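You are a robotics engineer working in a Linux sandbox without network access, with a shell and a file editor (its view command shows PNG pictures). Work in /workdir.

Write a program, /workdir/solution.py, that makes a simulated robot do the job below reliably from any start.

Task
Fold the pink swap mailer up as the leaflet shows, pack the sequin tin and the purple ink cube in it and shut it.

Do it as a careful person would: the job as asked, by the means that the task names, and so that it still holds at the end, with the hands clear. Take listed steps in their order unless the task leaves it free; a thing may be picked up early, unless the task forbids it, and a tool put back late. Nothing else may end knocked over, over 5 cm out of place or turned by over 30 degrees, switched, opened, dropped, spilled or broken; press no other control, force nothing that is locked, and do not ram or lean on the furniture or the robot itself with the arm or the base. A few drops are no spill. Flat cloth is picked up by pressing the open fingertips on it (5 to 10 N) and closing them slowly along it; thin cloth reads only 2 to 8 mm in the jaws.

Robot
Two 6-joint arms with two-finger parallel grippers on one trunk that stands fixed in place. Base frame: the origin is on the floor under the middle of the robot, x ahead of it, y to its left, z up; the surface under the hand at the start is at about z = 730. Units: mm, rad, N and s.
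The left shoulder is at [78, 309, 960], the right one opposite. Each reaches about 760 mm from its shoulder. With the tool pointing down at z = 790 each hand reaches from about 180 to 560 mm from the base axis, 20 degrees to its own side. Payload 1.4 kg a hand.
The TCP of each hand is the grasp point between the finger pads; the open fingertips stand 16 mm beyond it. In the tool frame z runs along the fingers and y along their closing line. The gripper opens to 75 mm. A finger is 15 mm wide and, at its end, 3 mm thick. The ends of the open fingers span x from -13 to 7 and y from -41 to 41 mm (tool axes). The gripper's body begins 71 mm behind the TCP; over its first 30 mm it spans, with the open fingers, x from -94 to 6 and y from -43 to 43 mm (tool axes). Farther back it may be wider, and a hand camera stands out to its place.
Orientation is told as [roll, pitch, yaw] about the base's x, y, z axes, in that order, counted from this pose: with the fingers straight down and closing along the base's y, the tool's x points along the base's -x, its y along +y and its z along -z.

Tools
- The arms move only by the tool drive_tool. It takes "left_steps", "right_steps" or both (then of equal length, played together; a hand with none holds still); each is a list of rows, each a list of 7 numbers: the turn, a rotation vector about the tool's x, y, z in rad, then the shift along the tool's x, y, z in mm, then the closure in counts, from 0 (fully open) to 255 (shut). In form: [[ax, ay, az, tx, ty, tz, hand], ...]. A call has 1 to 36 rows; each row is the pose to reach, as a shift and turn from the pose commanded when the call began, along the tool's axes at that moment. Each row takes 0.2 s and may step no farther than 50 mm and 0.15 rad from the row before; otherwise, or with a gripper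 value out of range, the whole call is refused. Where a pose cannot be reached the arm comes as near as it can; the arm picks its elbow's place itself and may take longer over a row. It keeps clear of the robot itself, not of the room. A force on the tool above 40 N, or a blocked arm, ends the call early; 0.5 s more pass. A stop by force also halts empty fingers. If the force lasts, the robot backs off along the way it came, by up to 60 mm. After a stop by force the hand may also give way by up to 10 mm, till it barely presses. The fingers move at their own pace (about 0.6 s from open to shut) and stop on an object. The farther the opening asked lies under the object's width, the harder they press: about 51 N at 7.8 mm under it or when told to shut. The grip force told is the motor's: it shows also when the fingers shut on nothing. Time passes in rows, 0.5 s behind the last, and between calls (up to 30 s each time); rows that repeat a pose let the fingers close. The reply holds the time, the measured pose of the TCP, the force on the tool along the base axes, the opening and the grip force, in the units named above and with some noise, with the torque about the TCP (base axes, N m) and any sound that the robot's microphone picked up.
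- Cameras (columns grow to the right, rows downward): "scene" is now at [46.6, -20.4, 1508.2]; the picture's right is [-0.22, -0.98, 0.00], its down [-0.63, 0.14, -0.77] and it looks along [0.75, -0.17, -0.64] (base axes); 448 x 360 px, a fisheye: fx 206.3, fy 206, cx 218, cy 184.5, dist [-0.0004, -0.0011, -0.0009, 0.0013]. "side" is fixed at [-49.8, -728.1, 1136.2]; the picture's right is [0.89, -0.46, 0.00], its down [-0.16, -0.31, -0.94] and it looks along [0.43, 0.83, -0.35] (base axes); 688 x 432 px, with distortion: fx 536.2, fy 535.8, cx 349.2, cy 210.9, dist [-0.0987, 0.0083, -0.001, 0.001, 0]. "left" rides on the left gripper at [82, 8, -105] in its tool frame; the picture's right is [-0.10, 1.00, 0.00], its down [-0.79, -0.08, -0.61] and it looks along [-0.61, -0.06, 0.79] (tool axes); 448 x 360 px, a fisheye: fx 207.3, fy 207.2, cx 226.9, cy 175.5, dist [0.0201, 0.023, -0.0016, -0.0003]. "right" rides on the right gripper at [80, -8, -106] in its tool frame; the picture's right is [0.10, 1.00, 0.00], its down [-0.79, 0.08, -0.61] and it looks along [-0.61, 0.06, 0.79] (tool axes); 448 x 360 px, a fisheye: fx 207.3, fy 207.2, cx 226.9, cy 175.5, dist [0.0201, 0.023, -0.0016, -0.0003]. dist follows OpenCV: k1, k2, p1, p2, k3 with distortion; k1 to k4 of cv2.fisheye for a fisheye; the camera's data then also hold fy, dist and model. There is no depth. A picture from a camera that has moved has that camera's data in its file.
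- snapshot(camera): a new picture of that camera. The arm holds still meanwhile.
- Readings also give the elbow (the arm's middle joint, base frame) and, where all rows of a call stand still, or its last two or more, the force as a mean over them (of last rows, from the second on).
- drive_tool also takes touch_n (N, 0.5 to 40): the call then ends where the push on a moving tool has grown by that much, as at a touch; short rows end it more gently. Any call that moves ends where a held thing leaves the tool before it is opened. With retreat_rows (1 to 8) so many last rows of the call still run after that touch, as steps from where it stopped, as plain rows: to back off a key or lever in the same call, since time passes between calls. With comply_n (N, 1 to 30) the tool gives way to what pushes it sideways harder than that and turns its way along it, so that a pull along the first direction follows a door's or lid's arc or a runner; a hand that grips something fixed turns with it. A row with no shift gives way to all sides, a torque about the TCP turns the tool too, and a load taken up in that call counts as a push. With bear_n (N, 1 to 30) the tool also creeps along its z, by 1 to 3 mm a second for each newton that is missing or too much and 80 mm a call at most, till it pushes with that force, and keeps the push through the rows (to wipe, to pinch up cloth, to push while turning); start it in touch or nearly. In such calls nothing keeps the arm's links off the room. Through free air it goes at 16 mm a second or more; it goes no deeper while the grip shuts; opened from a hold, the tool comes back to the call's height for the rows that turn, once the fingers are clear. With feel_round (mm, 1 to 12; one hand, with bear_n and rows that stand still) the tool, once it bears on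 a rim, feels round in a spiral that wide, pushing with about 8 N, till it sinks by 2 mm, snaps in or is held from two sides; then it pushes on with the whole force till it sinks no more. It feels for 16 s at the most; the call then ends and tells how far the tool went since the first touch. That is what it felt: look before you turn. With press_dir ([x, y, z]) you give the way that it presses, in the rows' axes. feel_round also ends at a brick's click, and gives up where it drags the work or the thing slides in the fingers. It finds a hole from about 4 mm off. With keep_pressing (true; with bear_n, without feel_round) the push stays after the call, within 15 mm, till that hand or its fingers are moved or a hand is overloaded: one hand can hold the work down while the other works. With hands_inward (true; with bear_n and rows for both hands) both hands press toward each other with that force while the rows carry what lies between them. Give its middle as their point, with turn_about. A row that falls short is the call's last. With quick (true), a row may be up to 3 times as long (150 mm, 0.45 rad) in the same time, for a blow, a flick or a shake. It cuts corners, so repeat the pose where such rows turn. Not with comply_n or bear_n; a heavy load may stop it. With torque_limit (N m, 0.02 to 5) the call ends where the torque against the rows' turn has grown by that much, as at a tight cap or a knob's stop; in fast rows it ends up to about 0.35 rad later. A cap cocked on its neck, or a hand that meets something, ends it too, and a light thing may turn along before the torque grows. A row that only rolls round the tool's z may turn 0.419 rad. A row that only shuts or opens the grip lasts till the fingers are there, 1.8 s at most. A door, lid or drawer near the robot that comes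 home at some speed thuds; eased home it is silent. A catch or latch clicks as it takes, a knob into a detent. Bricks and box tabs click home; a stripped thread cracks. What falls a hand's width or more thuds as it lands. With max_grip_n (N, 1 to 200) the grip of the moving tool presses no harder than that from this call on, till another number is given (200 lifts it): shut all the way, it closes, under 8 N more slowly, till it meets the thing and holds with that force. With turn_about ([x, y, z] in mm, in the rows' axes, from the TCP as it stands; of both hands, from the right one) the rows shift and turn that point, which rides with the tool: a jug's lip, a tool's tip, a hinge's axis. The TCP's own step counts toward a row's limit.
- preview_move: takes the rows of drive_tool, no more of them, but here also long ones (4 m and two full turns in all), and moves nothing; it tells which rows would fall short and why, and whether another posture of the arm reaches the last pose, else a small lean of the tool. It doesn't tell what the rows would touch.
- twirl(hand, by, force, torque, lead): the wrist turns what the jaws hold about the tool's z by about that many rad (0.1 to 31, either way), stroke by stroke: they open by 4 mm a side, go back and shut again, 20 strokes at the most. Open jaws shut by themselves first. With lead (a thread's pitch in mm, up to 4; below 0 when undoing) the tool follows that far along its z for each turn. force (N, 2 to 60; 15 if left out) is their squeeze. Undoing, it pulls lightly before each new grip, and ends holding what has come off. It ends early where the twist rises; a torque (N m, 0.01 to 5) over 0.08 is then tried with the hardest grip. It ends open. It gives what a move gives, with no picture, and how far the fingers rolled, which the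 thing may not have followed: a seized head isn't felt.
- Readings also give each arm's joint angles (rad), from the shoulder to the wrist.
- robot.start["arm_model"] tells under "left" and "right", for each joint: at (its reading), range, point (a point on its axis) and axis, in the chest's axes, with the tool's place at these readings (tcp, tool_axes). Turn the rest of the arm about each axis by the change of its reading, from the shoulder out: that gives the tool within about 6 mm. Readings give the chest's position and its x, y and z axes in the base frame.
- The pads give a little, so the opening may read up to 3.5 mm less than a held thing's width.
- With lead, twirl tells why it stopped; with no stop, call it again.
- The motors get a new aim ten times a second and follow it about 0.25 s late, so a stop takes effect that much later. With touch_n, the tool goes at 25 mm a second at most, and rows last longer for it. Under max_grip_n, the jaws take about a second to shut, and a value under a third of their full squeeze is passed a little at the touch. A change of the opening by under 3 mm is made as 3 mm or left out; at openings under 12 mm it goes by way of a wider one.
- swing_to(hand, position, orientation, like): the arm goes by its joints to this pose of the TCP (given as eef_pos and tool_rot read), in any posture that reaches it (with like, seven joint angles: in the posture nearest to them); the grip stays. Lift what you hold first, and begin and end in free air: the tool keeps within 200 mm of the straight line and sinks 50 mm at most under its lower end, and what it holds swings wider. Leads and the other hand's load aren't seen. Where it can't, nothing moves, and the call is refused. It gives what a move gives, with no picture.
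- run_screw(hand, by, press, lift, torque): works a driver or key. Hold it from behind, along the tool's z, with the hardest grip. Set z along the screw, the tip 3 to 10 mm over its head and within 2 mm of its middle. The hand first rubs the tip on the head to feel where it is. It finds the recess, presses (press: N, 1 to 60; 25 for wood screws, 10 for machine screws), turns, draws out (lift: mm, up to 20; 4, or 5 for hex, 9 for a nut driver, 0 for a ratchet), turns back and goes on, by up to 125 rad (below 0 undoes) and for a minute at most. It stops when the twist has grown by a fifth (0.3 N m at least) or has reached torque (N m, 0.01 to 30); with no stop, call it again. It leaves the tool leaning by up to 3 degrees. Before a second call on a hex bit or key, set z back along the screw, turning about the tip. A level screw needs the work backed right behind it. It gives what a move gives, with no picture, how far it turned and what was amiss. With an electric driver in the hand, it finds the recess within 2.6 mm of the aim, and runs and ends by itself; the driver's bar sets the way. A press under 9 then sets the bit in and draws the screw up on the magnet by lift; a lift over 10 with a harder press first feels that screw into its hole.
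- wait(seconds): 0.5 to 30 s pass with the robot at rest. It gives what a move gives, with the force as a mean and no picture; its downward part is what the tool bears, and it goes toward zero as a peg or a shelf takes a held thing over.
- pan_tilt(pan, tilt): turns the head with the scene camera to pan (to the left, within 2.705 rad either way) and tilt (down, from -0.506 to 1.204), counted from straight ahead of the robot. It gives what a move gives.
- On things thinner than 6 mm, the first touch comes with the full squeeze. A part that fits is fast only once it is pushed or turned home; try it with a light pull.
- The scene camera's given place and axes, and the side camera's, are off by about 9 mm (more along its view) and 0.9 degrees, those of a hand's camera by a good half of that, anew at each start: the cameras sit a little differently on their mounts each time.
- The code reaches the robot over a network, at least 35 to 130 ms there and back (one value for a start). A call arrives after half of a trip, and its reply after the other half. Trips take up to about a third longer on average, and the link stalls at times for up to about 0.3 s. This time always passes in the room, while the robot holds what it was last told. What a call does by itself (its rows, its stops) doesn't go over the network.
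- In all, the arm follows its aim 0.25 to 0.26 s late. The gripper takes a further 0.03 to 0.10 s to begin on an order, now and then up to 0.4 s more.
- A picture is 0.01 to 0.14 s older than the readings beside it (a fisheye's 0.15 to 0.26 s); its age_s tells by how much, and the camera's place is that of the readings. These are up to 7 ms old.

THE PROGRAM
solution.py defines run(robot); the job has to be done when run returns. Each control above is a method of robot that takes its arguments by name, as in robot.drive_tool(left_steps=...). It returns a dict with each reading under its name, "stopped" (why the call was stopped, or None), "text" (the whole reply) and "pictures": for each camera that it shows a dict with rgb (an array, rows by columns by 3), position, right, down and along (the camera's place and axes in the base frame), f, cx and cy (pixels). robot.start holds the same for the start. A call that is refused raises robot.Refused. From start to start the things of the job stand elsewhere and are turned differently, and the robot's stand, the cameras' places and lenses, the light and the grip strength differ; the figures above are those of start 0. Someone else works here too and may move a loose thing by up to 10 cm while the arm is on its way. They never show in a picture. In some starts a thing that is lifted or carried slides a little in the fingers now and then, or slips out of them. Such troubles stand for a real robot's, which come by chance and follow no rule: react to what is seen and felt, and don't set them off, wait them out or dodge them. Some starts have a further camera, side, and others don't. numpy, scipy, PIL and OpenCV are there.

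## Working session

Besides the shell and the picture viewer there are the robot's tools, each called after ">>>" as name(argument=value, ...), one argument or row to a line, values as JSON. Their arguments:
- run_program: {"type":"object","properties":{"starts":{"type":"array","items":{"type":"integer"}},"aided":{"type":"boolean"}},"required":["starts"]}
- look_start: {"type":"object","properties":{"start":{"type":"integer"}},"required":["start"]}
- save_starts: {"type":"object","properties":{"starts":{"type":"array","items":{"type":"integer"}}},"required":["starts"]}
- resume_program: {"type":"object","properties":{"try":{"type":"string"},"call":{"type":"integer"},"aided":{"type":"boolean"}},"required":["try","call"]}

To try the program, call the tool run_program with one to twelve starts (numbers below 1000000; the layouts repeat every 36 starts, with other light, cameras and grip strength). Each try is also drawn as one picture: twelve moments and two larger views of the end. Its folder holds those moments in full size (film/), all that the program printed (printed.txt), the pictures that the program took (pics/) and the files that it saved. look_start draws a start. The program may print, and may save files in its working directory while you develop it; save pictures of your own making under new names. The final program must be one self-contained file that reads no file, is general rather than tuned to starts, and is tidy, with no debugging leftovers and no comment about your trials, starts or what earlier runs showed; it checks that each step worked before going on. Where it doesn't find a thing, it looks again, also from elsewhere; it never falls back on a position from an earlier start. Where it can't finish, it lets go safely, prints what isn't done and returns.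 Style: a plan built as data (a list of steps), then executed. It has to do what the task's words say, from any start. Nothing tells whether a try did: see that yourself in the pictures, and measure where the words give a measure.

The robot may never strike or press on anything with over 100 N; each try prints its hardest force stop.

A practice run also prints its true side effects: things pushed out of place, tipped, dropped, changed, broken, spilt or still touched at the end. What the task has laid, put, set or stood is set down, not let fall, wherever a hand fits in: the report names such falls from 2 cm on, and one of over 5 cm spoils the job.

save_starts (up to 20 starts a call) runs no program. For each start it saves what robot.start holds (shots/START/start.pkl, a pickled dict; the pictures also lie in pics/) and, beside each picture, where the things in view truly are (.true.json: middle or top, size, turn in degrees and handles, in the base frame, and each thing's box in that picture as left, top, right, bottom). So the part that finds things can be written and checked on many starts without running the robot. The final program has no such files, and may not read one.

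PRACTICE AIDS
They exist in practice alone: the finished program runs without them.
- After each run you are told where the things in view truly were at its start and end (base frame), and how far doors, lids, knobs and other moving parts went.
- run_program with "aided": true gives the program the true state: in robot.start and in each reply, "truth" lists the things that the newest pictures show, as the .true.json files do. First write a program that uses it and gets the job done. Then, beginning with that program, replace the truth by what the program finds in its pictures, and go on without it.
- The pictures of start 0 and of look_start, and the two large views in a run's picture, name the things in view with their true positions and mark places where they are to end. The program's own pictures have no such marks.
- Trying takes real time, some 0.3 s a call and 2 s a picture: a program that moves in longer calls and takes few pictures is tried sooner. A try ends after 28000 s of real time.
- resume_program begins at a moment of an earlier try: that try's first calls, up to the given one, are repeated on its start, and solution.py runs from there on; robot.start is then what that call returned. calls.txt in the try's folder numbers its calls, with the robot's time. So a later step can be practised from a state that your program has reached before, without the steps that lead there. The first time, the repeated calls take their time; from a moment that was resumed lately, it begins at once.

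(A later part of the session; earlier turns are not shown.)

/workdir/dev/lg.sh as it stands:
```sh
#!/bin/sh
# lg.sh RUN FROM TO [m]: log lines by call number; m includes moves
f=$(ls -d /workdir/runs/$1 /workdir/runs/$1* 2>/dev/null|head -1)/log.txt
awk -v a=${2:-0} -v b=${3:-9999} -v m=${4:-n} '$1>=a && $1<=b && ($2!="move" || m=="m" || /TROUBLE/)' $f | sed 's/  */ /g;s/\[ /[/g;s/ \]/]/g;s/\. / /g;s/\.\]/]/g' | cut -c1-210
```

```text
truly, at the end (base frame, mm): pink swap mailer middle [412.0, 10.0, 731.0], turned -96.0 degrees; sequin tin middle [398.0, -16.0, 741.0], turned 79.0 degrees; pink swap mailer inside top [416.0, 9.0, 732.0], turned -96.0 degrees; purple ink cube middle [413.0, 33.0, 741.0], turned 82.0 degrees; teal pennant middle [332.0, 485.0, 738.0], turned -90.0 degrees; purple pennant middle [402.0, 460.0, 738.0], turned -90.0 degrees; yellow pennant middle [402.0, 535.0, 738.0], turned -90.0 degrees; pink pennant middle [332.0, 585.0, 738.0], turned -90.0 degrees; beige release board middle [437.0, 532.0, 732.0], turned -90.0 degrees; letter r sticker middle [472.0, 485.0, 738.0], turned -90.0 degrees; letter c sticker middle [472.0, 585.0, 738.0], turned -90.0 degrees; letter t sticker middle [542.0, 460.0, 738.0], turned -90.0 degrees; letter u sticker middle [542.0, 535.0, 738.0], turned -90.0 degrees; pink swap mailer left front ear middle [391.0, 91.0, 754.0], turned to 89.4 degrees (shut 90.0, open 0.0); pink swap mailer left wall top middle [421.0, 88.0, 779.0], turned to 88.1 degrees (shut 90.0, open 0.0); pink swap mailer right wall top middle [403.0, -69.0, 779.0], turned to 88.7 degrees (shut 90.0, open 0.0)
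truly, parts that move: pink swap mailer left inner wall turns from 90 (shut) to 0 (open) degrees: -0 at the start, -0.7 to 107.5 on the way, 91 at the end; pink swap mailer left wall top turns from 90 (shut) to 0 (open) degrees: -0 at the start, -0.8 to 102.8 on the way, 88.1 at the end; pink swap mailer right front ear turns from 90 (shut) to 0 (open) degrees: -0 at the start, -0.3 to 155.9 on the way, 89.4 at the end; pink swap mailer right inner wall turns from 90 (shut) to 0 (open) degrees: -0 at the start, -0 to 107.8 on the way, 90.5 at the end; pink swap mailer right wall top turns from 90 (shut) to 0 (open) degrees: -0 at the start, -0 to 101.4 on the way, 88.7 at the end; pink swap mailer left back ear turns from 90 (shut) to 0 (open) degrees: 0 at the start, -63 to 147.1 on the way, 89.4 at the end; pink swap mailer back wall turns from 90 (shut) to 0 (open) degrees: -0 at the start, -0.1 to 158.2 on the way, 91.5 at the end; pink swap mailer right back ear turns from 90 (shut) to 0 (open) degrees: 0 at the start, -58.2 to 146.7 on the way, 89.4 at the end

start 40: the program ran to its end; ended at 1131 s after 560 calls; force stops 0; side effects: none; picture: runs/089_start40/film.png
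truly, at the start (base frame, mm): pink swap mailer middle [432.0, -82.0, 731.0], turned -164.0 degrees; sequin tin middle [594.0, -280.0, 739.0], turned 173.0 degrees; pink swap mailer inside top [433.0, -86.0, 732.0], turned -164.0 degrees; purple ink cube middle [531.0, 227.0, 739.0], turned 149.0 degrees; pink swap mailer right front ear middle [315.0, -39.0, 731.0], turned to -0.0 degrees (shut 90.0, open 0.0); pink swap mailer front wall middle [411.0, -10.0, 731.0], turned to 0.0 degrees (shut 90.0, open 0.0); pink swap mailer right outer wall middle [331.0, -111.0, 731.0], turned to -0.0 degrees (shut 90.0, open 0.0); pink swap mailer right wall top middle [306.0, -118.0, 731.0], turned to -0.0 degrees (shut 90.0, open 0.0); pink swap mailer left front ear middle [508.0, 16.0, 731.0], turned to -0.0 degrees (shut 90.0, open 0.0); pink swap mailer right inner wall middle [281.0, -125.0, 731.0], turned to -0.0 degrees (shut 90.0, open 0.0); pink swap mailer left outer wall middle [533.0, -53.0, 731.0], turned to -0.0 degrees (shut 90.0, open 0.0); pink swap mailer right back ear middle [356.0, -180.0, 731.0], turned to 0.0 degrees (shut 90.0, open 0.0); pink swap mailer back wall middle [453.0, -154.0, 731.0], turned to -0.0 degrees (shut 90.0, open 0.0); pink swap mailer left wall top middle [558.0, -46.0, 731.0], turned to -0.0 degrees (shut 90.0, open 0.0); pink swap mailer left inner wall middle [583.0, -39.0, 731.0], turned to -0.0 degrees (shut 90.0, open 0.0); pink swap mailer left back ear middle [549.0, -125.0, 731.0], turned to 0.0 degrees (shut 90.0, open 0.0)
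truly, at the end (base frame, mm): pink swap mailer middle [397.0, 11.0, 731.0], turned -104.0 degrees; sequin tin middle [375.0, -11.0, 741.0], turned 166.0 degrees; pink swap mailer inside top [401.0, 10.0, 732.0], turned -104.0 degrees; purple ink cube middle [407.0, 33.0, 741.0], turned 165.0 degrees; teal pennant middle [382.0, 435.0, 738.0], turned -90.0 degrees; purple pennant middle [452.0, 410.0, 738.0], turned -90.0 degrees; pink pennant middle [382.0, 535.0, 738.0], turned -90.0 degrees; yellow pennant middle [452.0, 485.0, 738.0], turned -90.0 degrees; beige release board middle [487.0, 482.0, 732.0], turned -90.0 degrees; letter r sticker middle [522.0, 435.0, 738.0], turned -90.0 degrees; letter c sticker middle [522.0, 535.0, 738.0], turned -90.0 degrees; letter t sticker middle [592.0, 410.0, 738.0], turned -90.0 degrees; letter u sticker middle [592.0, 485.0, 738.0], turned -90.0 degrees; pink swap mailer left front ear middle [387.0, 94.0, 754.0], turned to 89.4 degrees (shut 90.0, open 0.0); pink swap mailer left wall top middle [416.0, 87.0, 779.0], turned to 88.8 degrees (shut 90.0, open 0.0); pink swap mailer left outer wall middle [416.0, 89.0, 755.0], turned to 89.4 degrees (shut 90.0, open 0.0)
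truly, parts that move: pink swap mailer right front ear turns from 90 (shut) to 0 (open) degrees: -0 at the start, -0.2 to 153.9 on the way, 89.4 at the end; pink swap mailer front wall turns from 90 (shut) to 0 (open) degrees: 0 at the start, 0 to 90.9 on the way, 89 at the end; pink swap mailer right outer wall turns from 90 (shut) to 0 (open) degrees: -0 at the start, -0 to 90.4 on the way, 89.4 at the end; pink swap mailer right wall top turns from 90 (shut) to 0 (open) degrees: -0 at the start, -0 to 103.1 on the way, 87.9 at the end; pink swap mailer left front ear turns from 90 (shut) to 0 (open) degrees: -0 at the start, -0 to 156.6 on the way, 89.4 at the end; pink swap mailer right inner wall turns from 90 (shut) to 0 (open) degrees: -0 at the start, -0 to 107.7 on the way, 91.2 at the end; pink swap mailer left outer wall turns from 90 (shut) to 0 (open) degrees: -0 at the start, -0 to 90.5 on the way, 89.4 at the end; pink swap mailer right back ear turns from 90 (shut) to 0 (open) degrees: 0 at the start, -55.8 to 146.9 on the way, 89.4 at the end
69 stand the sequin tin aside: the sequin tin is not in the jaws
534 shut the lid: it did not come out as it should

start 43: the program ran to its end; ended at 988 s after 515 calls; force stops 0; side effects: none; picture: runs/089_start43/film.png
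truly, at the start (base frame, mm): pink swap mailer middle [407.0, -99.0, 731.0], turned -94.0 degrees; sequin tin middle [412.0, -331.0, 739.0], turned -56.0 degrees; pink swap mailer inside top [411.0, -100.0, 732.0], turned -94.0 degrees; purple ink cube middle [425.0, 238.0, 739.0], turned -61.0 degrees; pink swap mailer right inner wall middle [395.0, -256.0, 731.0], turned to -0.0 degrees (shut 90.0, open 0.0); pink swap mailer left front ear middle [341.0, 6.0, 731.0], turned to -0.0 degrees (shut 90.0, open 0.0); pink swap mailer right wall top middle [397.0, -230.0, 731.0], turned to -0.0 degrees (shut 90.0, open 0.0); pink swap mailer right outer wall middle [399.0, -204.0, 731.0], turned to -0.0 degrees (shut 90.0, open 0.0); pink swap mailer right front ear middle [326.0, -194.0, 731.0], turned to -0.0 degrees (shut 90.0, open 0.0); pink swap mailer right back ear middle [472.0, -205.0, 731.0], turned to 0.0 degrees (shut 90.0, open 0.0); pink swap mailer front wall middle [332.0, -94.0, 731.0], turned to 0.0 degrees (shut 90.0, open 0.0); pink swap mailer left wall top middle [417.0, 31.0, 731.0], turned to -0.0 degrees (shut 90.0, open 0.0); pink swap mailer left outer wall middle [415.0, 5.0, 731.0], turned to -0.0 degrees (shut 90.0, open 0.0); pink swap mailer left inner wall middle [419.0, 57.0, 731.0], turned to -0.0 degrees (shut 90.0, open 0.0); pink swap mailer right lid wing middle [550.0, -201.0, 731.0], turned to 0.0 degrees (shut 90.0, open 0.0); pink swap mailer left back ear middle [488.0, -5.0, 731.0], turned to 0.0 degrees (shut 90.0, open 0.0)
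truly, at the end (base frame, mm): pink swap mailer middle [429.0, 6.0, 731.0], turned -95.0 degrees; sequin tin middle [419.0, -20.0, 741.0], turned -58.0 degrees; pink swap mailer inside top [433.0, 6.0, 732.0], turned -95.0 degrees; purple ink cube middle [427.0, 29.0, 741.0], turned -97.0 degrees; teal pennant middle [332.0, 485.0, 738.0], turned -90.0 degrees; purple pennant middle [402.0, 460.0, 738.0], turned -90.0 degrees; yellow pennant middle [402.0, 535.0, 738.0], turned -90.0 degrees; pink pennant middle [332.0, 585.0, 738.0], turned -90.0 degrees; letter r sticker middle [472.0, 485.0, 738.0], turned -90.0 degrees; beige release board middle [437.0, 532.0, 732.0], turned -90.0 degrees; letter t sticker middle [542.0, 460.0, 738.0], turned -90.0 degrees; letter c sticker middle [472.0, 585.0, 738.0], turned -90.0 degrees; letter u sticker middle [542.0, 535.0, 738.0], turned -90.0 degrees; pink swap mailer left front ear middle [407.0, 87.0, 754.0], turned to 89.4 degrees (shut 90.0, open 0.0); pink swap mailer left wall top middle [437.0, 84.0, 779.0], turned to 87.6 degrees (shut 90.0, open 0.0); pink swap mailer left outer wall middle [437.0, 87.0, 755.0], turned to 89.4 degrees (shut 90.0, open 0.0)
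truly, parts that move: pink swap mailer right inner wall turns from 90 (shut) to 0 (open) degrees: -0 at the start, -0 to 104.4 on the way, 91.2 at the end; pink swap mailer left front ear turns from 90 (shut) to 0 (open) degrees: -0 at the start, -0 to 153.9 on the way, 89.4 at the end; pink swap mailer right wall top turns from 90 (shut) to 0 (open) degrees: -0 at the start, -0 to 103.2 on the way, 87.9 at the end; pink swap mailer right outer wall turns from 90 (shut) to 0 (open) degrees: -0 at the start, -0 to 90.5 on the way, 89.4 at the end; pink swap mailer right front ear turns from 90 (shut) to 0 (open) degrees: -0 at the start, -0 to 155.2 on the way, 89.4 at the end; pink swap mailer right back ear turns from 90 (shut) to 0 (open) degrees: 0 at the start, -27.7 to 144.5 on the way, 89.4 at the end; pink swap mailer front wall turns from 90 (shut) to 0 (open) degrees: 0 at the start, 0 to 91.5 on the way, 89 at the end; pink swap mailer left wall top turns from 90 (shut) to 0 (open) degrees: -0 at the start, -0 to 99.5 on the way, 87.6 at the end

start 44: the program ran to its end; ended at 956 s after 497 calls; force stops 0; side effects: none; picture: runs/089_start44/film.png
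truly, at the start (base frame, mm): pink swap mailer middle [347.0, 42.0, 731.0], turned -96.0 degrees; sequin tin middle [397.0, -184.0, 739.0], turned -117.0 degrees; pink swap mailer inside top [351.0, 42.0, 732.0], turned -96.0 degrees; purple ink cube middle [545.0, 195.0, 739.0], turned 31.0 degrees; teal pennant middle [332.0, 685.0, 738.0], turned -90.0 degrees; purple pennant middle [402.0, 660.0, 738.0], turned -90.0 degrees; yellow pennant middle [402.0, 735.0, 738.0], turned -90.0 degrees; letter r sticker middle [472.0, 685.0, 738.0], turned -90.0 degrees; pink pennant middle [332.0, 785.0, 738.0], turned -90.0 degrees; beige release board middle [437.0, 732.0, 732.0], turned -90.0 degrees; pink swap mailer left inner wall middle [363.0, 198.0, 731.0], turned to -0.0 degrees (shut 90.0, open 0.0); pink swap mailer left wall top middle [360.0, 173.0, 731.0], turned to -0.0 degrees (shut 90.0, open 0.0); pink swap mailer right inner wall middle [331.0, -114.0, 731.0], turned to -0.0 degrees (shut 90.0, open 0.0); pink swap mailer left front ear middle [284.0, 149.0, 731.0], turned to -0.0 degrees (shut 90.0, open 0.0); letter t sticker middle [542.0, 660.0, 738.0], turned -90.0 degrees
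truly, at the end (base frame, mm): pink swap mailer middle [415.0, 7.0, 731.0], turned -96.0 degrees; sequin tin middle [399.0, -19.0, 741.0], turned -141.0 degrees; pink swap mailer inside top [419.0, 7.0, 732.0], turned -96.0 degrees; purple ink cube middle [425.0, 29.0, 741.0], turned -6.0 degrees; purple pennant middle [402.0, 660.0, 738.0], turned -90.0 degrees; teal pennant middle [332.0, 685.0, 738.0], turned -90.0 degrees; pink swap mailer left front ear middle [394.0, 88.0, 754.0], turned to 89.4 degrees (shut 90.0, open 0.0); pink swap mailer left wall top middle [423.0, 85.0, 779.0], turned to 88.2 degrees (shut 90.0, open 0.0); pink swap mailer right wall top middle [407.0, -71.0, 779.0], turned to 89.0 degrees (shut 90.0, open 0.0); pink swap mailer left outer wall middle [424.0, 88.0, 755.0], turned to 89.4 degrees (shut 90.0, open 0.0); pink swap mailer right front ear middle [378.0, -68.0, 754.0], turned to 89.4 degrees (shut 90.0, open 0.0); pink swap mailer left inner wall middle [423.0, 83.0, 756.0], turned to 91.0 degrees (shut 90.0, open 0.0); pink swap mailer right outer wall middle [407.0, -74.0, 755.0], turned to 89.4 degrees (shut 90.0, open 0.0); pink swap mailer left lid wing middle [421.0, 77.0, 759.0], turned to 96.4 degrees (shut 90.0, open 0.0); letter r sticker middle [472.0, 685.0, 738.0], turned -90.0 degrees; pink swap mailer right inner wall middle [407.0, -68.0, 756.0], turned to 90.1 degrees (shut 90.0, open 0.0)
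truly, parts that move: pink swap mailer left inner wall turns from 90 (shut) to 0 (open) degrees: -0 at the start, -0.5 to 108.2 on the way, 91 at the end; pink swap mailer left wall top turns from 90 (shut) to 0 (open) degrees: -0 at the start, -0.4 to 101.3 on the way, 88.2 at the end; pink swap mailer right inner wall turns from 90 (shut) to 0 (open) degrees: -0 at the start, -0 to 94.6 on the way, 90.1 at the end; pink swap mailer left front ear turns from 90 (shut) to 0 (open) degrees: -0 at the start, -0 to 153.3 on the way, 89.4 at the end; pink swap mailer left outer wall turns from 90 (shut) to 0 (open) degrees: -0 at the start, -0 to 89.8 on the way, 89.4 at the end; pink swap mailer left back ear turns from 90 (shut) to 0 (open) degrees: 0 at the start, -64 to 149.3 on the way, 89.4 at the end; pink swap mailer front wall turns from 90 (shut) to 0 (open) degrees: 0 at the start, 0 to 90.9 on the way, 89 at the end; pink swap mailer right wall top turns from 90 (shut) to 0 (open) degrees: -0 at the start, -0 to 103.3 on the way, 89 at the end
```

```bash
cd /workdir; sh dev/lg.sh 089_start32 85 190 m | sed 's/pry_tuck:1//'
```

```text
86 look lay_out:1130 lr [0.99] [400 -6 -2] d [-6.8 1.9 0.3] 
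89 move drag:1114 l lag [-0.9 0.9 1.6] F [0.8 -0.2 -0.6] g 74.9 r lag [-0.1 -0.4 1.5] F [1 0.7 0.2] g 74.9
92 look lay_out:1130 lr [0.98] [402 -7 0] d [-7.2 1.1 0.2] 
92 STEP 7 calibrate the left arm at the bench
95 look calibrate:1071 l [0.99] [402 -7 0] d [-7 1.4 0.1] 
98 look calibrate:1071 l [0.95] [402 -7 0] d [-6.5 1.4 0.1] 
101 look calibrate:1071 l [0.95] [402 -6 0] d [-7.2 1.6 0.2] 
104 look calibrate:1071 l [0.95] [401 -7 0] d [-7.7 1.4 0.1] 
105 STEP 8 calibrate the right arm at the bench
108 look calibrate:1071 r [1.0] [401 -7 0] d [-7.8 1.2 0.1] 
111 look calibrate:1071 r [0.96] [401 -7 0] d [-7.6 1.5 0.2] 
114 look calibrate:1071 r [0.99] [401 -7 0] d [-7.5 1.2 0.2] 
117 look calibrate:1071 r [1.0] [402 -7 0] d [-7.2 1.3 0.2] 
118 STEP 9 crease the front wall
122 look take_tuck:1301 lrs [0.99] [401 -8 0] d [-7.9 0.1 0.2] 
124 move press:990 r lag [6.6 5.1 5.3] F [0.5 2.4 18.7] g 0.0
127 look 280 l [0.95] [401 -8 0] d [-7.8 0.8 0.1] 
128 move 281 l lag [0.4 18.2 3] F [-1.6 0.1 0.7] g 37.6
129 move 282 l lag [-0.4 15.5 7.1] F [-2.4 0.9 0.2] g 37.6
130 move 283 l lag [-1 0.9 -1.5] F [1.6 0.1 -0.3] g 37.6
133 look 284 lr [0.98] [399 -9 0] d [-9.7 0.2 0.2] L=-0/0 
136 look 280 l [0.99] [400 -9 0] d [-9 0.1 0.1] L=0/0 
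137 move 281 l lag [-0.7 18.8 2.6] F [0 0.2 0.7] g 37.6
138 move 282 l lag [0.1 14.4 6.1] F [-1.9 0.6 -1.1] g 37.6
139 move 283 l lag [-0.2 1.6 -0.9] F [0.3 -0.4 1.3] g 37.6
142 look 284 lr [0.98] [400 -9 0] d [-9.4 0.4 0.3] L=-0/0 
145 look 280 l [0.96] [400 -9 0] d [-9.4 0.1 0.1] L=0/0 
146 move 281 l lag [-1.2 19.1 2.6] F [1.4 -0.8 -0.2] g 37.6
147 move 282 l lag [-0.1 15.5 7.5] F [-1.7 -0.1 -0.5] g 37.6
148 move 283 l lag [-0.7 1.4 -0.4] F [-2.6 0.2 0.4] g 37.6
151 look 284 lr [0.98] [400 -9 0] d [-9.5 0.4 0.2] L=-0/0 
154 look 280 l [0.98] [400 -8 0] d [-8.6 1.4 0.2] L=0/0 
155 move 281 l lag [0.4 17.1 2.5] F [1.6 0.8 -0.5] g 37.6
156 move 282 l lag [1 13.5 6.3] F [0.4 0.4 -0.8] g 37.6
157 move 283 l lag [0.1 0.6 -1.7] F [1.2 -0.5 0.4] g 37.6
160 look 284 lr [1.0] [400 -8 0] d [-8.8 0.5 0.3] L=-0/0 
163 look 280 l [0.96] [400 -8 0] d [-8.7 0.5 0.2] L=0/0 
164 move 281 l lag [-0.9 19.2 3.3] F [-0.2 0.1 -0.1] g 37.6
165 move 282 l lag [-0.7 16.1 7.9] F [-1.5 0.5 -1.2] g 37.6
166 move 283 l lag [-0.9 1.6 -1.1] F [-2.3 -1.1 -0.5] g 37.6
169 look 284 lr [0.99] [400 -8 0] d [-8.9 0.9 0.4] L=-0/0 
172 look 280 l [0.99] [401 -7 0] d [-8.4 1.6 0.3] L=0/0 
173 move 281 l lag [1 17.1 1.7] F [0.1 0.2 -1.1] g 37.6
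174 move 282 l lag [1 13.1 6.1] F [-1.4 -0.2 -0.9] g 37.6
175 move 283 l lag [-0.8 2.1 -1.9] F [0.1 -1.2 0.9] g 37.6
178 look 284 lr [0.99] [400 -8 0] d [-8.9 1 0.3] L=-0/0 
180 move take_tuck:1316 l lag [0.5 -0.6 2.4] F [1.4 0.1 0] g 49.8
181 PRINT crease the front wall: the left hand has missed the card
182 move let_go:1008 r lag [-0.6 -1.3 1.1] F [1.9 0.4 -1.4] g 0.0
183 move let_go:1003 l lag [0.9 -0.7 2.2] F [-0 -0.4 -0.8] g 0.0
185 move let_go:1008 l lag [1.6 2.1 1.4] F [-1.6 -1.7 -1] g 22.0
```

```bash
cd /workdir; for r in runs/089*; do echo $r $(grep -h "look pry_tuck:1284" $r/log.txt | grep -o "L=[-0-9/]*" | head -8); done; sh dev/lg.sh 089_start532 125 175 m | cut -c1-130; sh dev/lg.sh 089_start532 485 545 m
```

```text
runs/089_start234 L=-1/0 L=4/5
runs/089_start29 L=-1/0 L=16/16
runs/089_start30 L=-0/0 L=16/16
runs/089_start31 L=-0/0 L=16/16
runs/089_start32 L=-0/0 L=-0/0 L=-0/0 L=-0/0 L=-0/0 L=-0/0 L=-0/0 L=-0/0
runs/089_start33 L=1/2 L=16/17
runs/089_start35 L=1/2 L=16/16
runs/089_start38 L=-1/0 L=16/17
runs/089_start40 L=0/0 L=15/15
runs/089_start43 L=0/0 L=16/16
runs/089_start44 L=1/2 L=15/15
runs/089_start532 L=-0/0 L=16/16
126 look pry_tuck:1284 lr [0.91] [376 -9 6] d [-4.9 -4.5 -0.5] L=-0/0 
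129 look pry_tuck:1280 l [1.0] [377 -10 5] d [-4.5 -4.6 -0.6] L=0/0 
130 move pry_tuck:1281 l lag [-1.7 2.4 -1.1] F [-0.4 4.3 2.6] g 37.8
131 move pry_tuck:1282 l lag [-1.3 2.2 6.4] F [-1.9 1.6 0.3] g 37.8
132 move pry_tuck:1283 l lag [-0.8 -1.1 -1] F [0.3 -0.3 0.5] g 37.5
135 look pry_tuck:1284 lr [0.92] [376 -10 6] d [-5.7 -4.8 -0.4] L=16/16 
137 move take_tuck:1316 l lag [-1.9 -0.7 -0.5] F [0.5 -0 1] g 49.6
139 move let_go:1008 r lag [1.3 0.5 2.8] F [1.2 2.3 -1.4] g 0.0
141 STOP stopped in row 4 (right hand): the force on the tool passed its limit at 40 N (the readings are from after the stop); the
141 move press:990 TROUBLE stopped in row 4 (right hand): the force on the tool passed its limit at 40 N (the readings are from af
141 PRINT crease the front wall: stopped in row 4 (right hand): the force on the tool passed its limit at 40 N (the readings are f
142 move let_go:1008 r lag [1 0.3 2.5] F [0.8 0.3 0.1] g 0.0
143 move let_go:1003 l lag [0 0 0.1] F [0.4 -1.1 0.1] g 1.2
145 move let_go:1008 l lag [2.4 1.2 2] F [0.2 0.8 0] g 23.2
151 look carry_out:1768 lrs [0.98] [377 -9 6] d [-4.4 -3.4 -0.4] L=18/18 T=5/5 
154 look take_tuck:1301 lrs [0.97] [377 -9 6] d [-4.4 -3.4 -0.4] L=18/18 T=4/5 
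156 move take_tuck:1316 l lag [-0.8 -2.2 1.2] F [0.6 0.6 0.3] g 49.9
159 STOP stopped in row 3 (right hand): the force on the tool passed its limit at 40 N (the readings are from after the stop); the
159 move press:990 TROUBLE stopped in row 3 (right hand): the force on the tool passed its limit at 40 N (the readings are from af
159 PRINT crease the front wall: stopped in row 3 (right hand): the force on the tool passed its limit at 40 N (the readings are f
160 move let_go:1008 r lag [0.8 0.8 2.9] F [1.1 1.2 -0.9] g 0.0
161 move let_go:1003 l lag [-0 -0.1 -0] F [-0.2 0.8 0] g 1.2
163 move let_go:1008 l lag [-0.8 0.9 2.3] F [0.9 0.2 -0.7] g 23.2
169 look carry_out:1768 lrs [0.98] [372 -11 5] d [-4.8 -4.2 -0.5] L=19/19 T=5/5 
172 look take_tuck:1301 lrs [0.98] [372 -11 5] d [-4.9 -4.2 -0.5] L=19/19 T=5/5 
174 move take_tuck:1316 l lag [-0.5 -2.2 0.6] F [-0.5 -0.2 0.2] g 49.9
485 move let_go:1003 l lag [0.3 1.1 0.4] F [-2.1 1 0.7] g 1.6
487 move let_go:1008 l lag [1.1 2.3 3.7] F [1 -1.3 1.9] g 23.2
488 TIGHT retire:1031 r start -9 min -9 end 117
493 look bend_lid:1622 lrs [0.92] [440 6 -98] d [-2.7 -3.2 -0.4] L=3 T=70 LW=94 RW=94/92 
493 STEP 26 shut the lid
496 move close_wings:1633 l lag [-1.7 1.9 2.5] F [-0.1 0.5 0.4] g 0.0 r lag [-1 1.1 0.7] F [0.2 -0.3 0.2] g 0.0
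497 move close_wings:1634 l lag [-0.5 0.3 0.8] F [-0.3 -0.9 0.3] g 0.0 r lag [-0.4 0.4 3.2] F [-0.7 -0.1 -0.3] g 0.0
500 look close_wings:1635 lr [0.91] [445 5 -99] d [-0.2 -3.1 -0.3] L=2 T=69 LW=98/98 RW=99/99 
501 TIGHT lower_lid:1647 r start 44 min -8 end -8
503 move lower_lid:1649 l lag [-1.9 6.6 6.5] F [1 -1.7 1.2] g 0.0 r lag [1.3 -10.2 -3.9] F [-1.1 4 1.6] g 74.4
505 move lower_lid:1655 r lag [-1.4 1.7 0.7] F [0.4 -0.7 -0.1] g 74.4 l lag [1.6 1.1 4.3] F [0.8 1.1 -0.7] g 0.0
506 move lower_lid:1656 l lag [1 2.1 3.2] F [0.3 0.4 -0.6] g 0.0
510 look lower_lid:1657 lrs [0.42, 0.79, 0.86] [424 54 -98] d [-0.8 -0.2 -0.1] L=31/34 T=67/63 LW=97/97 RW=105/98! 
511 move tuck_in:1670 l lag [-0.6 5.6 5] F [0.3 -0.9 -0.7] g 0.0 r lag [-1 -3.2 -1.2] F [-0.2 2 0.4] g 74.4
512 move tuck_in:1671 l lag [2.3 2.6 4.9] F [-1.1 -2.7 -0.4] g 0.0 r lag [-1.4 -3.6 1.7] F [-0.1 2.5 0.5] g 74.4
515 move tuck_in:1674 l lag [0.1 -6.1 -4] F [-1.8 -1.5 1] g 0.0 r lag [-5.1 10.3 10.1] F [-1.4 1.6 -0.2] g 74.4
518 move tuck_in:1677 l lag [-1.1 0 1.9] F [1 0.7 -1] g 0.0 r lag [-9.4 9.8 13.9] F [0.3 0.1 -0.3] g 74.4
519 move tuck_in:1679 r lag [-16.6 13.2 26] F [-0.5 0.3 -0.2] g 74.4
521 move tuck_in:1681 r lag [-0.9 1.2 0.5] F [2.1 -1.9 -0.5] g 74.4
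522 move let_go:1008 r lag [-0.1 0.3 4.3] F [-0.7 1 0.8] g 74.4
528 look shut:1696 lrs [0.16, 0.94, 0.94] [353 81 -129] d [-3.4 0.9 -0.6] L=17 T=78/75 LW=99/97 RW=99 
528 PRINT shut the lid: it did not come out as it should
531 look hold_front:1410 lrs [0.95] [353 81 -129] d [-3.2 0.9 -0.7] L=18 T=78/75 LW=99/97 RW=99 
531 PRINT shut the lid: the left hand cannot reach there
532 move let_go:1008 l lag [-0.6 -0.4 1.9] F [0.7 0.7 -1] g 75.0
533 move let_go:1008 r lag [0.3 1.2 2.5] F [-0.2 -1 -0.6] g 74.4
539 look carry_out:1768 lrs [0.95] [352 80 -129] d [-3.7 0.2 -0.9] L=18 T=78/75 LW=100/97 RW=99 
542 look hold_front:1410 lrs [0.95] [352 80 -129] d [-3.7 0.2 -0.8] L=18 T=78/75 LW=100/97 RW=98 
542 PRINT shut the lid: the left hand cannot reach there
542 END sim 972 real 1540 cpu 60 pics 169
```

```bash
cd /workdir; sed -n '/^def make_room/,$p' src/88_lid.py; sed -n '/^def hold_front/,/^def fold_ear/p' src/86_sides.py; n=$(grep "STEP 26" runs/089_start40/log.txt | cut -d' ' -f1); sh dev/lg.sh 089_start40 $n 600 m;  n=$(grep "STEP 26" runs/089_start44/log.txt | cut -d' ' -f1); sh dev/lg.sh 089_start44 $n 600 m
```

```text
def make_room(job):
    """Stands the mailer a little farther out, where the hands have room in front of it."""
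    job.station = np.array([max(job.station[0], 445), 0, -96])
    if (abs(wrap(job.belief.x[PLACE] - job.station)) > (12, 30, 7)).any():
        hold_front(job, "left")
        there = on_table(*job.station) @ inv(job.belief.box) @ job.arms.frames("left")[-1]
        job.arms.move({"left": [job.arms.aim("left", T=there)]}, speed=50)
        job.belief.x[PLACE] = job.station
    job.release()
    job.look()


def pack(job, thing, x):
    """Carries the thing low to the mailer's side, lifts it over the wall there and stands it inside at x."""
    def inside(x, y, height):
        return holding(apply(job.belief.box, (x, y, 0)), Grasp(None, job.belief.x[2] + 90, PACKING_LEAN), height)

    def fetches():
        place = find(job, thing)
        for grasp in grasps(job, thing, place, [PACKING_LEAN]):
            ways = passage(job, thing, grasp.hand, holding(place, grasp, 27), inside(150 * SIDE[grasp.hand], -20, 27))
            if ways:
                yield grasp, ways

    job.release()
    fetch = next(fetches(), None)
    if fetch is None:
        move_to_clear(job, thing, 40 - norm(abs(GROUND[..., :2]) - (job.station[0] + 40, 230)))
    grasp, ways = fetch or first(fetches(), f"the {thing.name} cannot be taken")
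    take(job, thing, grasp)
    job.arms.move({grasp.hand: ways})
    job.look([grasp.hand, "scene"])
    set_down(job, [inside(130 * SIDE[grasp.hand], -28, 74), inside(x, -24, 74), inside(x, -12, 45), inside(x, -4, 14)])
    job.arms.move({grasp.hand: [inside(x, -12, 45), inside(x, -45, 90)]})


def behind_lid(job, lid, force=(0, 0), off=0):
    """The open right hand with one finger at the back wall, rolled so that the other has the lid at that angle."""
    roll = np.interp(lid, (-32, 0, 15, 42, 65, 93), (116, 92, 77, 60, 40, 10))
    return job.stance()((20, 53 + off, 35), leaning(180, 52, -roll), np.array([6.5, -37.5, 16]), (0, *force), 75)


def bend_lid(job):
    """Gives the lid a forward set while the front wall is held: pushed from upright, it would tip the mailer over."""
    hold_front(job, "left", (45, 37, 58))
    arms, behind = job.arms, partial(behind_lid, job)
    job.travel("right", behind(job.belief["lid"] - 15, off=22))
    pushes = [behind(lid, push * cs(181 + lid), 4) for lid, push in ((0, .8), (15, 2), (38, 3))]
    arms.move({"right": pushes, "left": [arms.aim("left", force=-way.force - 2 * Z) for way in pushes]}, speed=30)
    arms.wait(15)
    arms.move({"right": [behind(10, off=4), behind(-15, off=22)], "left": [arms.aim("left", force=-Z)]}, speed=40)
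    job.release()
    job.look(lid=(-15, 20))


def close_wings(job):
    """Nudges both wings inward at once: one that leans out would land on the side wall."""
    def beside(hand, x, push=0):
        point = on_lid(job.belief["lid"], 66, 90, 27)
        return job.stance(hand)((x, *point), leaning(150, 50, -70), force=-push * X, gap=0)

    for hand in HANDS:
        job.travel(hand, beside(hand, 100))
    job.arms.move({hand: [beside(hand, 66 - 2 * job.attempt, .5)] for hand in HANDS}, speed=40, hold=8)
    job.arms.move({hand: [beside(hand, 115)] for hand in HANDS}, speed=60)
    job.look(HANDS, shift=3, left_wing=(80, 115), right_wing=(80, 115))


def in_front(job, x, point, force=(0, 0)):
    """The shut left hand in front of the mailer, turned so that the tuck passes over it."""
    return job.stance()((x, *point), leaning(38, 52, -70), force=(0, *force), gap=0)


def lower_lid(job):
    """The right hand brings the lid half down while the left hand keeps the mailer from sliding."""
    arms, start, behind, ahead = job.arms, job.belief["lid"], partial(behind_lid, job), partial(in_front, job)
    job.travel("left", ahead(-24, (-68, 38)))
    job.travel("right", behind(start - 15, off=22))
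    pushes = [(lid, min(.6 + lid / 30, 1.4) * cs(181 + lid)) for lid in np.linspace(np.clip(start, 0, 40), 62, 5)]
    arms.move({"left": [ahead(-24, (-56, 38), (-push[0], 0)) for _, push in pushes],
               "right": [behind(lid, push, 2) for lid, push in pushes]}, speed=30)
    if norm(arms.lag("right")) > 15:
        arms.move({"right": [behind(0, off=8), behind(-25, off=22)]}, speed=30)
        raise Trouble("the lid does not come down")
    arms.wait(10)
    arms.move({"right": [behind(55, (-.3, -.6), 2)], "left": [ahead(0, (-85, 40))]}, speed=12)
    arms.move({"left": [ahead(-22, point) for point in ((-100, 70), (-95, 115))]})
    job.look(HANDS, shift=10, lid=(25, 65))
    if not 30 < job.belief["lid"] < 62:
        raise Trouble("the lid does not stay half shut")


def tuck_in(job):
    """The left hand bends the tuck back behind the front wall while the right hand presses the lid down."""
    arms, lid, tuck, behind = job.arms, job.belief["lid"], job.belief["tuck"], partial(behind_lid, job)

    def on_tuck(lid, tuck, push=0, off=4):
        ahead = cs(181 + lid + tuck)
        return in_front(job, 0, on_lid(lid + 2, 99.5, tuck, 31) - off * ahead, push * ahead)

    arms.move({"left": [on_tuck(lid, tuck, off=20)], "right": [behind(lid - 3)]}, speed=60)
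    arms.move({"left": [on_tuck(lid + 2, tuck), on_tuck(lid + 6, 95, 1.3), on_tuck(lid + 6, 115, 1.8)],
               "right": [behind(lid + 2 * push, (-push, -.3)) for push in (0, .5, 1)]}, speed=30)
    arms.settle("left", 1)
    arms.move({"left": [on_tuck(58, 115, 1.8), on_tuck(63, 115, 1.8)],
               "right": [behind(60, (-1.6, -1.4)), behind(75, (-1.6, -2))]}, speed=25)
    arms.settle("right", 1)
    arms.move({"left": [drawn_back(on_tuck(63, 115), by) for by in (20, 50)],
               "right": [behind(80, (-.3, -2))]}, speed=40)
    arms.move({"right": [behind(92, (0, -3))]}, speed=25)
    arms.wait(20)
    arms.move({"right": [behind(88), behind(60, off=10)]}, speed=40)
    job.let_go("right", 70)


def shut(job):
    if job.attempt and job.belief["lid"] < 20:
        bend_lid(job)
    if job.inland[cell(apply(job.belief.box, -25 * Y))] < 20:
        raise Trouble("the mailer is too near the table's edge")
    if job.belief["lid"] < 20:
        close_wings(job)
    lower_lid(job)
    tuck_in(job)
    job.retire()
    job.belief.expect(tuck=85)
    job.look(lid=(0, 92))


def hold_front(job, hand, grip=None):
    """Takes the front wall, stands it upright and brings the mailer to its station."""
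    if job.holders == {hand}:
        return
    job.release()
    job.look()
    upright = 89 if "front" in job.belief.settled else 91
    x, depth, slant = grip or ((45, 30, 48) if job.belief[hand + "_front_ear"] > 45 else (60, 24, 35))

    def wall(angle, reach, frame=None, **more):
        at = Stance(job.belief.box if frame is None else frame, SIDE[hand])
        return pinch(at, x, reach * cs(180 - angle) + (-51, 1), 180 - angle, slant, **more)

    job.travel(hand, wall(max(job.belief["front"], 55), 75, gap=40))
    job.look([hand], shift=2)
    angle = max(job.belief["front"], 55)
    job.travel(hand, wall(angle, 65, gap=40))
    job.arms.move({hand: [wall(angle, depth)]})
    job.clamp(hand)
    standing = wall(upright, depth, on_table(*job.station), force=(0, -1))
    job.arms.move({hand: [wall(max(angle, 75), depth), standing]}, speed=50)
    job.belief.x[PLACE], job.belief.x[SLOT["front"]] = job.station, 88
    job.look(HANDS)


def fold_ear(job, hand, wall):
500 look bend_lid:1622 lrs [0.95] [439 3 -99] d [-8.3 0.4 -0.1] L=3 T=74 LW=97 RW=93/92 
500 STEP 26 shut the lid
503 move close_wings:1633 l lag [-0.7 1 -1.6] F [-0.1 0.4 0.2] g 0.0 r lag [0.2 0.9 -1.2] F [-0.4 -0.9 0.4] g 0.0
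504 move close_wings:1634 l lag [-1.3 0.1 -0.9] F [-0.4 0.3 -0.1] g 0.0 r lag [0.5 -0.3 0.4] F [-0.1 0.8 -1.3] g 0.0
507 look close_wings:1635 lr [0.92] [440 3 -99] d [-7.4 0.2 0.1] L=1 T=73 LW=95/95 RW=96/95 
510 move lower_lid:1649 l lag [0.6 0.1 1.5] F [-0.5 -0.8 0.3] g 0.0 r lag [1 -2.2 -3.8] F [-0.9 2.4 2.2] g 74.4
512 move lower_lid:1655 r lag [1.2 0.3 -2.3] F [0.9 -0.2 0.3] g 74.4 l lag [0.5 -0.2 2.6] F [0.8 0.7 -0.4] g 0.0
513 move lower_lid:1656 l lag [0.7 2.1 4.2] F [0.1 -0.5 -1] g 0.0
516 look lower_lid:1657 lr [0.87] [440 4 -101] d [-6.9 1.3 -0.1] L=57/55 T=71/72 LW=96/95 RW=94/95 
517 move tuck_in:1670 l lag [-1.4 1.9 2.3] F [-0.3 -1 -1.3] g 0.0 r lag [-0.1 -2 0.3] F [-0.9 1.6 -0.1] g 74.4
518 move tuck_in:1671 l lag [3.6 -0 1.4] F [-0.5 -2.3 0] g 0.0 r lag [1.3 -3.3 -1.6] F [-0 3.4 0.2] g 74.4
521 move tuck_in:1674 l lag [2.1 1.1 4.2] F [-0.9 -1.9 -0.5] g 0.0 r lag [7 -4.7 -11.3] F [-0.3 1.3 4] g 74.4
524 move tuck_in:1677 l lag [-0.2 5.4 7.8] F [0 0.4 -0.5] g 0.0 r lag [6.3 -4.3 -10.4] F [-0.6 1.5 3] g 74.4
525 move tuck_in:1679 r lag [12.1 -13.4 -19.2] F [-0 1.1 4.9] g 74.4
527 move tuck_in:1681 r lag [1.2 0.2 -0.8] F [-0.4 -0.5 -0.6] g 74.4
528 move let_go:1008 r lag [1.9 1.7 2.8] F [-1.2 1.6 -2.1] g 74.4
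534 look shut:1696 lrs [0.97] [409 4 -109] d [-6.8 -0.3 -0.1] L=26 T=72 LW=95/93 RW=92/95 
534 PRINT shut the lid: it did not come out as it should
537 move lower_lid:1649 l lag [0.4 -0.5 1.1] F [-0.1 -0.8 -1.3] g 0.0 r lag [2.3 -3.9 -4] F [-0.3 2.7 1.8] g 74.4
539 move lower_lid:1655 r lag [-0.5 1.5 0.7] F [0.1 -0.4 1] g 74.4 l lag [1.7 -0.1 1.4] F [0.3 -1.1 -2.5] g 0.0
540 move lower_lid:1656 l lag [0.8 -0.4 2.4] F [0.3 1.2 -1] g 0.0
543 look lower_lid:1657 lr [0.91] [391 11 -103] d [-6.2 0.8 0.1] L=42/41 T=72/73 LW=91/93 RW=92/95 
544 move tuck_in:1670 l lag [1.1 1.6 1.6] F [-0.8 -0.5 -0.1] g 0.0 r lag [0.1 -2.7 -2.2] F [0.3 -0.4 -0.4] g 74.4
545 move tuck_in:1671 l lag [1.2 -2.4 -1] F [-0 -1.3 1.2] g 0.0 r lag [0.4 2.1 0.2] F [0.8 0.3 0.5] g 74.4
547 move tuck_in:1674 l lag [3.9 2.8 7.3] F [-0.2 -1.1 0] g 0.0 r lag [2.6 4.3 -0.5] F [-0.3 2.4 2.8] g 74.7
550 move tuck_in:1677 l lag [-1.3 -1.3 1.2] F [-0.1 0.7 -0.5] g 0.0 r lag [-0.2 3.2 2.5] F [-0.1 1.5 0.2] g 74.4
551 move tuck_in:1679 r lag [-0.9 4.1 1.5] F [0.5 0 3.8] g 74.7
553 move tuck_in:1681 r lag [1.1 0.5 -1.2] F [1 -1.3 0.4] g 74.4
554 move let_go:1008 r lag [2 -0.3 2] F [-1.8 0.9 -1.1] g 74.4
560 look shut:1696 lrs [0.97] [388 12 -104] d [-8.8 0.6 -0.4] L=92 T=84 LW=91 RW=95 
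560 END sim 1131 real 1662 cpu 58 pics 163
465 look bend_lid:1622 lrs [0.95] [439 5 -98] d [5.2 -0.2 -1] L=3 T=75 LW=98/96 RW=97/95 
465 STEP 26 shut the lid
468 move close_wings:1633 l lag [-0.1 0.9 -0.9] F [-0.3 0.3 0.3] g 0.0 r lag [0.5 1.6 -0.9] F [0.2 -0.3 0.4] g 0.0
469 move close_wings:1634 l lag [0.2 -0.6 -0.9] F [0.5 2 -0.2] g 0.0 r lag [0.6 -0.5 0.4] F [-0.1 0.6 -0.6] g 0.0
472 look close_wings:1635 lr [0.86] [441 4 -98] d [6.7 -0.6 -1] L=2 T=72 LW=97/97 RW=96/96 
475 move lower_lid:1649 l lag [-0 -1 -0.9] F [-0.3 -0.9 0.7] g 0.0 r lag [1.7 -3.7 -4.6] F [1.1 0.8 1.9] g 75.1
477 move lower_lid:1655 r lag [0.4 2.1 -0.5] F [0 -1 -0.2] g 75.1 l lag [2.1 0.2 1.7] F [-0.4 -0.1 -1.3] g 0.0
478 move lower_lid:1656 l lag [-0.2 1.7 1.8] F [0.3 0.9 -1.9] g 0.0
481 look lower_lid:1657 lr [0.87] [420 7 -94] d [6.4 0.7 -0.3] L=41/40 T=70/73 LW=95/96 RW=95/95 
482 move tuck_in:1670 l lag [1.2 -0.1 0.8] F [-1 -0.9 -0.2] g 0.0 r lag [0.2 -2.3 -3] F [0.1 1.3 0] g 75.1
483 move tuck_in:1671 l lag [-0.1 -0.4 -1.5] F [-1.2 -2.2 0.7] g 0.0 r lag [0.8 2.3 0.3] F [-0.6 1.5 1.4] g 75.1
484 move tuck_in:1674 l lag [3.7 4.8 6.5] F [-0.1 -1.2 -1.1] g 0.0 r lag [2 4.4 -1.2] F [0.6 1.3 1.2] g 75.1
487 move tuck_in:1677 l lag [-0.7 -0.7 1] F [0.3 -0.9 -0.4] g 0.0 r lag [-0.5 2.2 3.3] F [-0.1 0.6 1.1] g 75.1
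488 move tuck_in:1679 r lag [-0.7 2.7 1] F [0.4 -0.4 4.5] g 75.1
490 move tuck_in:1681 r lag [1 -0.7 -2.4] F [-0.6 1.6 0.2] g 75.1
491 move let_go:1008 r lag [0.2 -1.2 3.1] F [0.4 0 -1.1] g 75.1
497 look shut:1696 lrs [0.96] [420 7 -96] d [4.8 -0.1 -0.5] L=92 T=84 LW=95/96 RW=95 
497 END sim 956 real 1442 cpu 50 pics 145
```

```bash
cd /workdir; python3 -c "
import cv2,numpy as np
a=[cv2.imread(f'runs/089_start532/ov/{n:04d}.jpg') for n in (500,510)]; b=cv2.imread('runs/089_start40/ov/0516.jpg')
cv2.imwrite('/tmp/a.jpg',np.vstack([np.hstack([a[0],b[:,:448]]),a[1]]))"; for r in runs/083* runs/089*; do echo $r $(grep -h "look close_wings\|lower_lid:16[0-9]* l lag.*r lag\|look lower_lid\|look shut\|move shut.* l lag.*r lag" $r/log.txt | sed 's/  */ /g;s/\[ /[/g;s/ \]/]/g;s/\. / /g;s/\.\]/]/g' | awk '$2=="look"{printf "| %s ", $0; next} !s++{printf "| %s ", $0}' | sed 's/[0-9]* look [a-z_]*:[0-9]* [lrs]* \[[0-9., ]*\]//g;s/ d \[[^]]*\]//g;s/[0-9]* move [a-z_]*:[0-9]*//g;s/ F \[[^]]*\] g [0-9.]*//g' | cut -c1-190); done; ls runs/089_start532/film | head -20
```

```text
runs/083_start0 | [442 1 -98] L=2 T=69 LW=97/96 RW=96/96 | l lag [0 0.9 1.1] r lag [2.4 -4 -4.9] | [421 3 -92] L=39/39 T=69/69 LW=94/96 RW=95/96 | [420 4 -93] L=91/91 T=85/88 LW=94/96 RW=95/96
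runs/083_start1 | [442 5 -98] L=2 T=70 LW=97/98 RW=96/96 | l lag [-0.7 -0.5 -0.6] r lag [0.6 -4.5 -4.4] | [421 8 -93] L=39/38 T=71/70 LW=95/97 RW=95/96 | [420 8 -94] L=90/91 T=99/89! LW=95/97 RW=95/96
runs/083_start10 | [442 3 -98] L=2 T=73 LW=97/97 RW=98/96 | l lag [0.2 0.5 0.5] r lag [1 -2 -3.9] | [419 8 -89] L=37/36 T=73/73 LW=94/97 RW=97/96 | [418 9 -90] L=88/91 T=87/89 LW=95/97 RW=97/96
runs/083_start11 | [443 6 -97] L=1 T=71 LW=96/96 RW=98/98 | l lag [0 0.2 0.5] r lag [1.1 -2.5 -3.7] | [423 11 -94] L=40/40 T=72/72 LW=95/96 RW=96/98 | [423 11 -95] L=91/91 T=85/89 LW=95/96 RW=96/98
runs/083_start12 | [444 8 -99] L=1 T=68 LW=98/98 RW=96/96 | l lag [1.2 1.2 3.9] r lag [2.2 -4.1 -3.4] | [421 12 -94] L=41/40 T=66/67 LW=95/97 RW=94/96 | [420 13 -94] L=87/91 T=88/88 LW=95/97 RW=93/96
runs/083_start13 | [445 4 -99] L=1 T=68 LW=96/96 RW=96/96 | l lag [1.1 1.2 1.4] r lag [0.2 -2.9 -2] | [424 6 -96] L=40/39 T=69/68 LW=94/96 RW=95/96 | [424 6 -96] L=90/91 T=85/88 LW=94/96 RW=95/96
runs/083_start14 | [444 5 -98] L=1 T=69 LW=96/95 RW=97/97 | l lag [-0.3 0.4 1.3] r lag [2 -3.8 -4.6] | [423 7 -91] L=38/39 T=66/69 LW=91/95 RW=95/97 | [423 8 -92] L=89/91 T=86/89 LW=92/95 RW=95/97
runs/083_start20 | [444 3 -98] L=0 T=69 LW=98/97 RW=98/98 | l lag [1.2 0.8 1.3] r lag [1.7 -4.8 -4.2] | [425 8 -92] L=38/39 T=68/69 LW=96/97 RW=98/97 | [424 7 -94] L=88/91 T=87/89 LW=96/97 RW=97/97
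runs/083_start27 | [442 3 -97] L=2 T=70 LW=96/96 RW=96/96 | l lag [0.2 -1.1 0.2] r lag [0.8 -4 -4] | [420 5 -91] L=39/38 T=69/70 LW=93/96 RW=96/96 | [420 5 -91] L=91/91 T=87/89 LW=93/96 RW=95/96
runs/083_start3 | [444 2 -96] L=-1 T=71 LW=96/96 RW=99/98 | l lag [-0.2 2 0.5] r lag [1.5 -4.9 -3.6] | [422 7 -91] L=35/36 T=72/72 LW=93/95 RW=98/98 | [422 7 -93] L=90/91 T=86/88 LW=93/95 RW=97/98
runs/083_start34 | [444 4 -97] L=2 T=70 LW=94/95 RW=95/95 | l lag [0.3 0.3 0.8] r lag [0.5 -2.5 -2.6] | [423 5 -92] L=38/38 T=69/69 LW=92/95 RW=95/95 | [423 5 -93] L=91/91 T=85/89 LW=91/95 RW=95/95
runs/083_start5 | [443 6 -98] L=1 T=70 LW=96/96 RW=98/97 | l lag [0.7 0.1 -0.4] r lag [0.6 -4.4 -4.5] | [419 11 -91] L=38/37 T=70/70 LW=94/95 RW=97/97 | [418 11 -93] L=89/91 T=87/89 LW=94/95 RW=97/97
runs/089_start234 | [443 -0 -97] L=2 T=70 LW=96/95 RW=100/98 | l lag [-0.5 -0.2 -0.7] r lag [1.1 -4.5 -4.7] | [423 1 -91] L=39/39 T=68/70 LW=92/95 RW=97/98 | [422 3 -92] L=91 T=84 LW=92 RW=96
runs/089_start29 | [445 6 -97] L=2 T=69 LW=96/95 RW=94/94 | l lag [0.8 0.5 1.8] r lag [2.1 -3.8 -4.7] | [420 10 -92] L=35/34 T=70/68 LW=93/95 RW=93/94 | [419 10 -94] L=92 T=83 LW=94 RW=93
runs/089_start30 | [440 3 -97] L=2 T=71 LW=92/92 RW=96/96 | l lag [0.7 0.6 -0.7] r lag [0.4 -4.2 -5] | [416 8 -90] L=35/34 T=71/71 LW=90/92 RW=96/96 | [415 7 -93] L=91 T=84 LW=90 RW=96
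runs/089_start31 | [447 1 -99] L=2 T=70 LW=95/95 RW=95/95 | l lag [-0.3 0.3 -0.4] r lag [1.4 -4.4 -4.1] | [425 4 -93] L=39/39 T=70/70 LW=93/94 RW=94/95 | [424 5 -93] L=91 T=82 LW=93 RW=94
runs/089_start32
runs/089_start33 | [444 5 -96] L=1 T=69 LW=94/94 RW=99/96 | l lag [0.7 0.7 -0.2] r lag [1.2 -4 -3.4] | [423 7 -89] L=40/39 T=68/68 LW=91/93 RW=98/96 | [422 8 -90] L=92 T=82 LW=91/93 RW=98
runs/089_start35 | [444 9 -98] L=3 T=70 LW=97/96 RW=102/101 | l lag [1.3 0.7 3.1] r lag [2 -3.5 -3.3] | [423 12 -93] L=41/41 T=68/70 LW=93/96 RW=99/101 | [422 13 -93] L=92 T=83 LW=93/96 RW=99
runs/089_start38 | [443 3 -97] L=1 T=70 LW=96/96 RW=96/97 | l lag [0 0.2 0.5] r lag [1.7 -3.8 -2.9] | [424 6 -95] L=41/40 T=68/70 LW=93/95 RW=95/97 | [422 6 -97] L=92 T=83 LW=93 RW=95
runs/089_start40 | [440 3 -99] L=1 T=73 LW=95/95 RW=96/95 | l lag [0.6 0.1 1.5] r lag [1 -2.2 -3.8] | [440 4 -101] L=57/55 T=71/72 LW=96/95 RW=94/95 | [409 4 -109] L=26 T=72 LW=95/93 RW=92/95 | [391
runs/089_start43 | [444 5 -98] L=1 T=70 LW=95/94 RW=91/92 | l lag [0.3 0.9 1.8] r lag [1.3 -3.2 -3.2] | [425 7 -95] L=40/40 T=69/71 LW=92/94 RW=89/92 | [423 8 -96] L=91 T=84 LW=92 RW=89
runs/089_start44 | [441 4 -98] L=2 T=72 LW=97/97 RW=96/96 | l lag [-0 -1 -0.9] r lag [1.7 -3.7 -4.6] | [420 7 -94] L=41/40 T=70/73 LW=95/96 RW=95/95 | [420 7 -96] L=92 T=84 LW=95/96 RW=95
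runs/089_start532 | [445 5 -99] L=2 T=69 LW=98/98 RW=99/99 | l lag [-1.9 6.6 6.5] r lag [1.3 -10.2 -3.9] | [424 54 -98] L=31/34 T=67/63 LW=97/97 RW=105/98! | [353 81 -129] L=17 T=78/75 LW=99/97 RW=99
00_0s.png
01_65s.png
02_139s.png
03_217s.png
04_319s.png
05_458s.png
06_613s.png
07_738s.png
08_815s.png
09_911s.png
10_966s.png
11_973s.png
```

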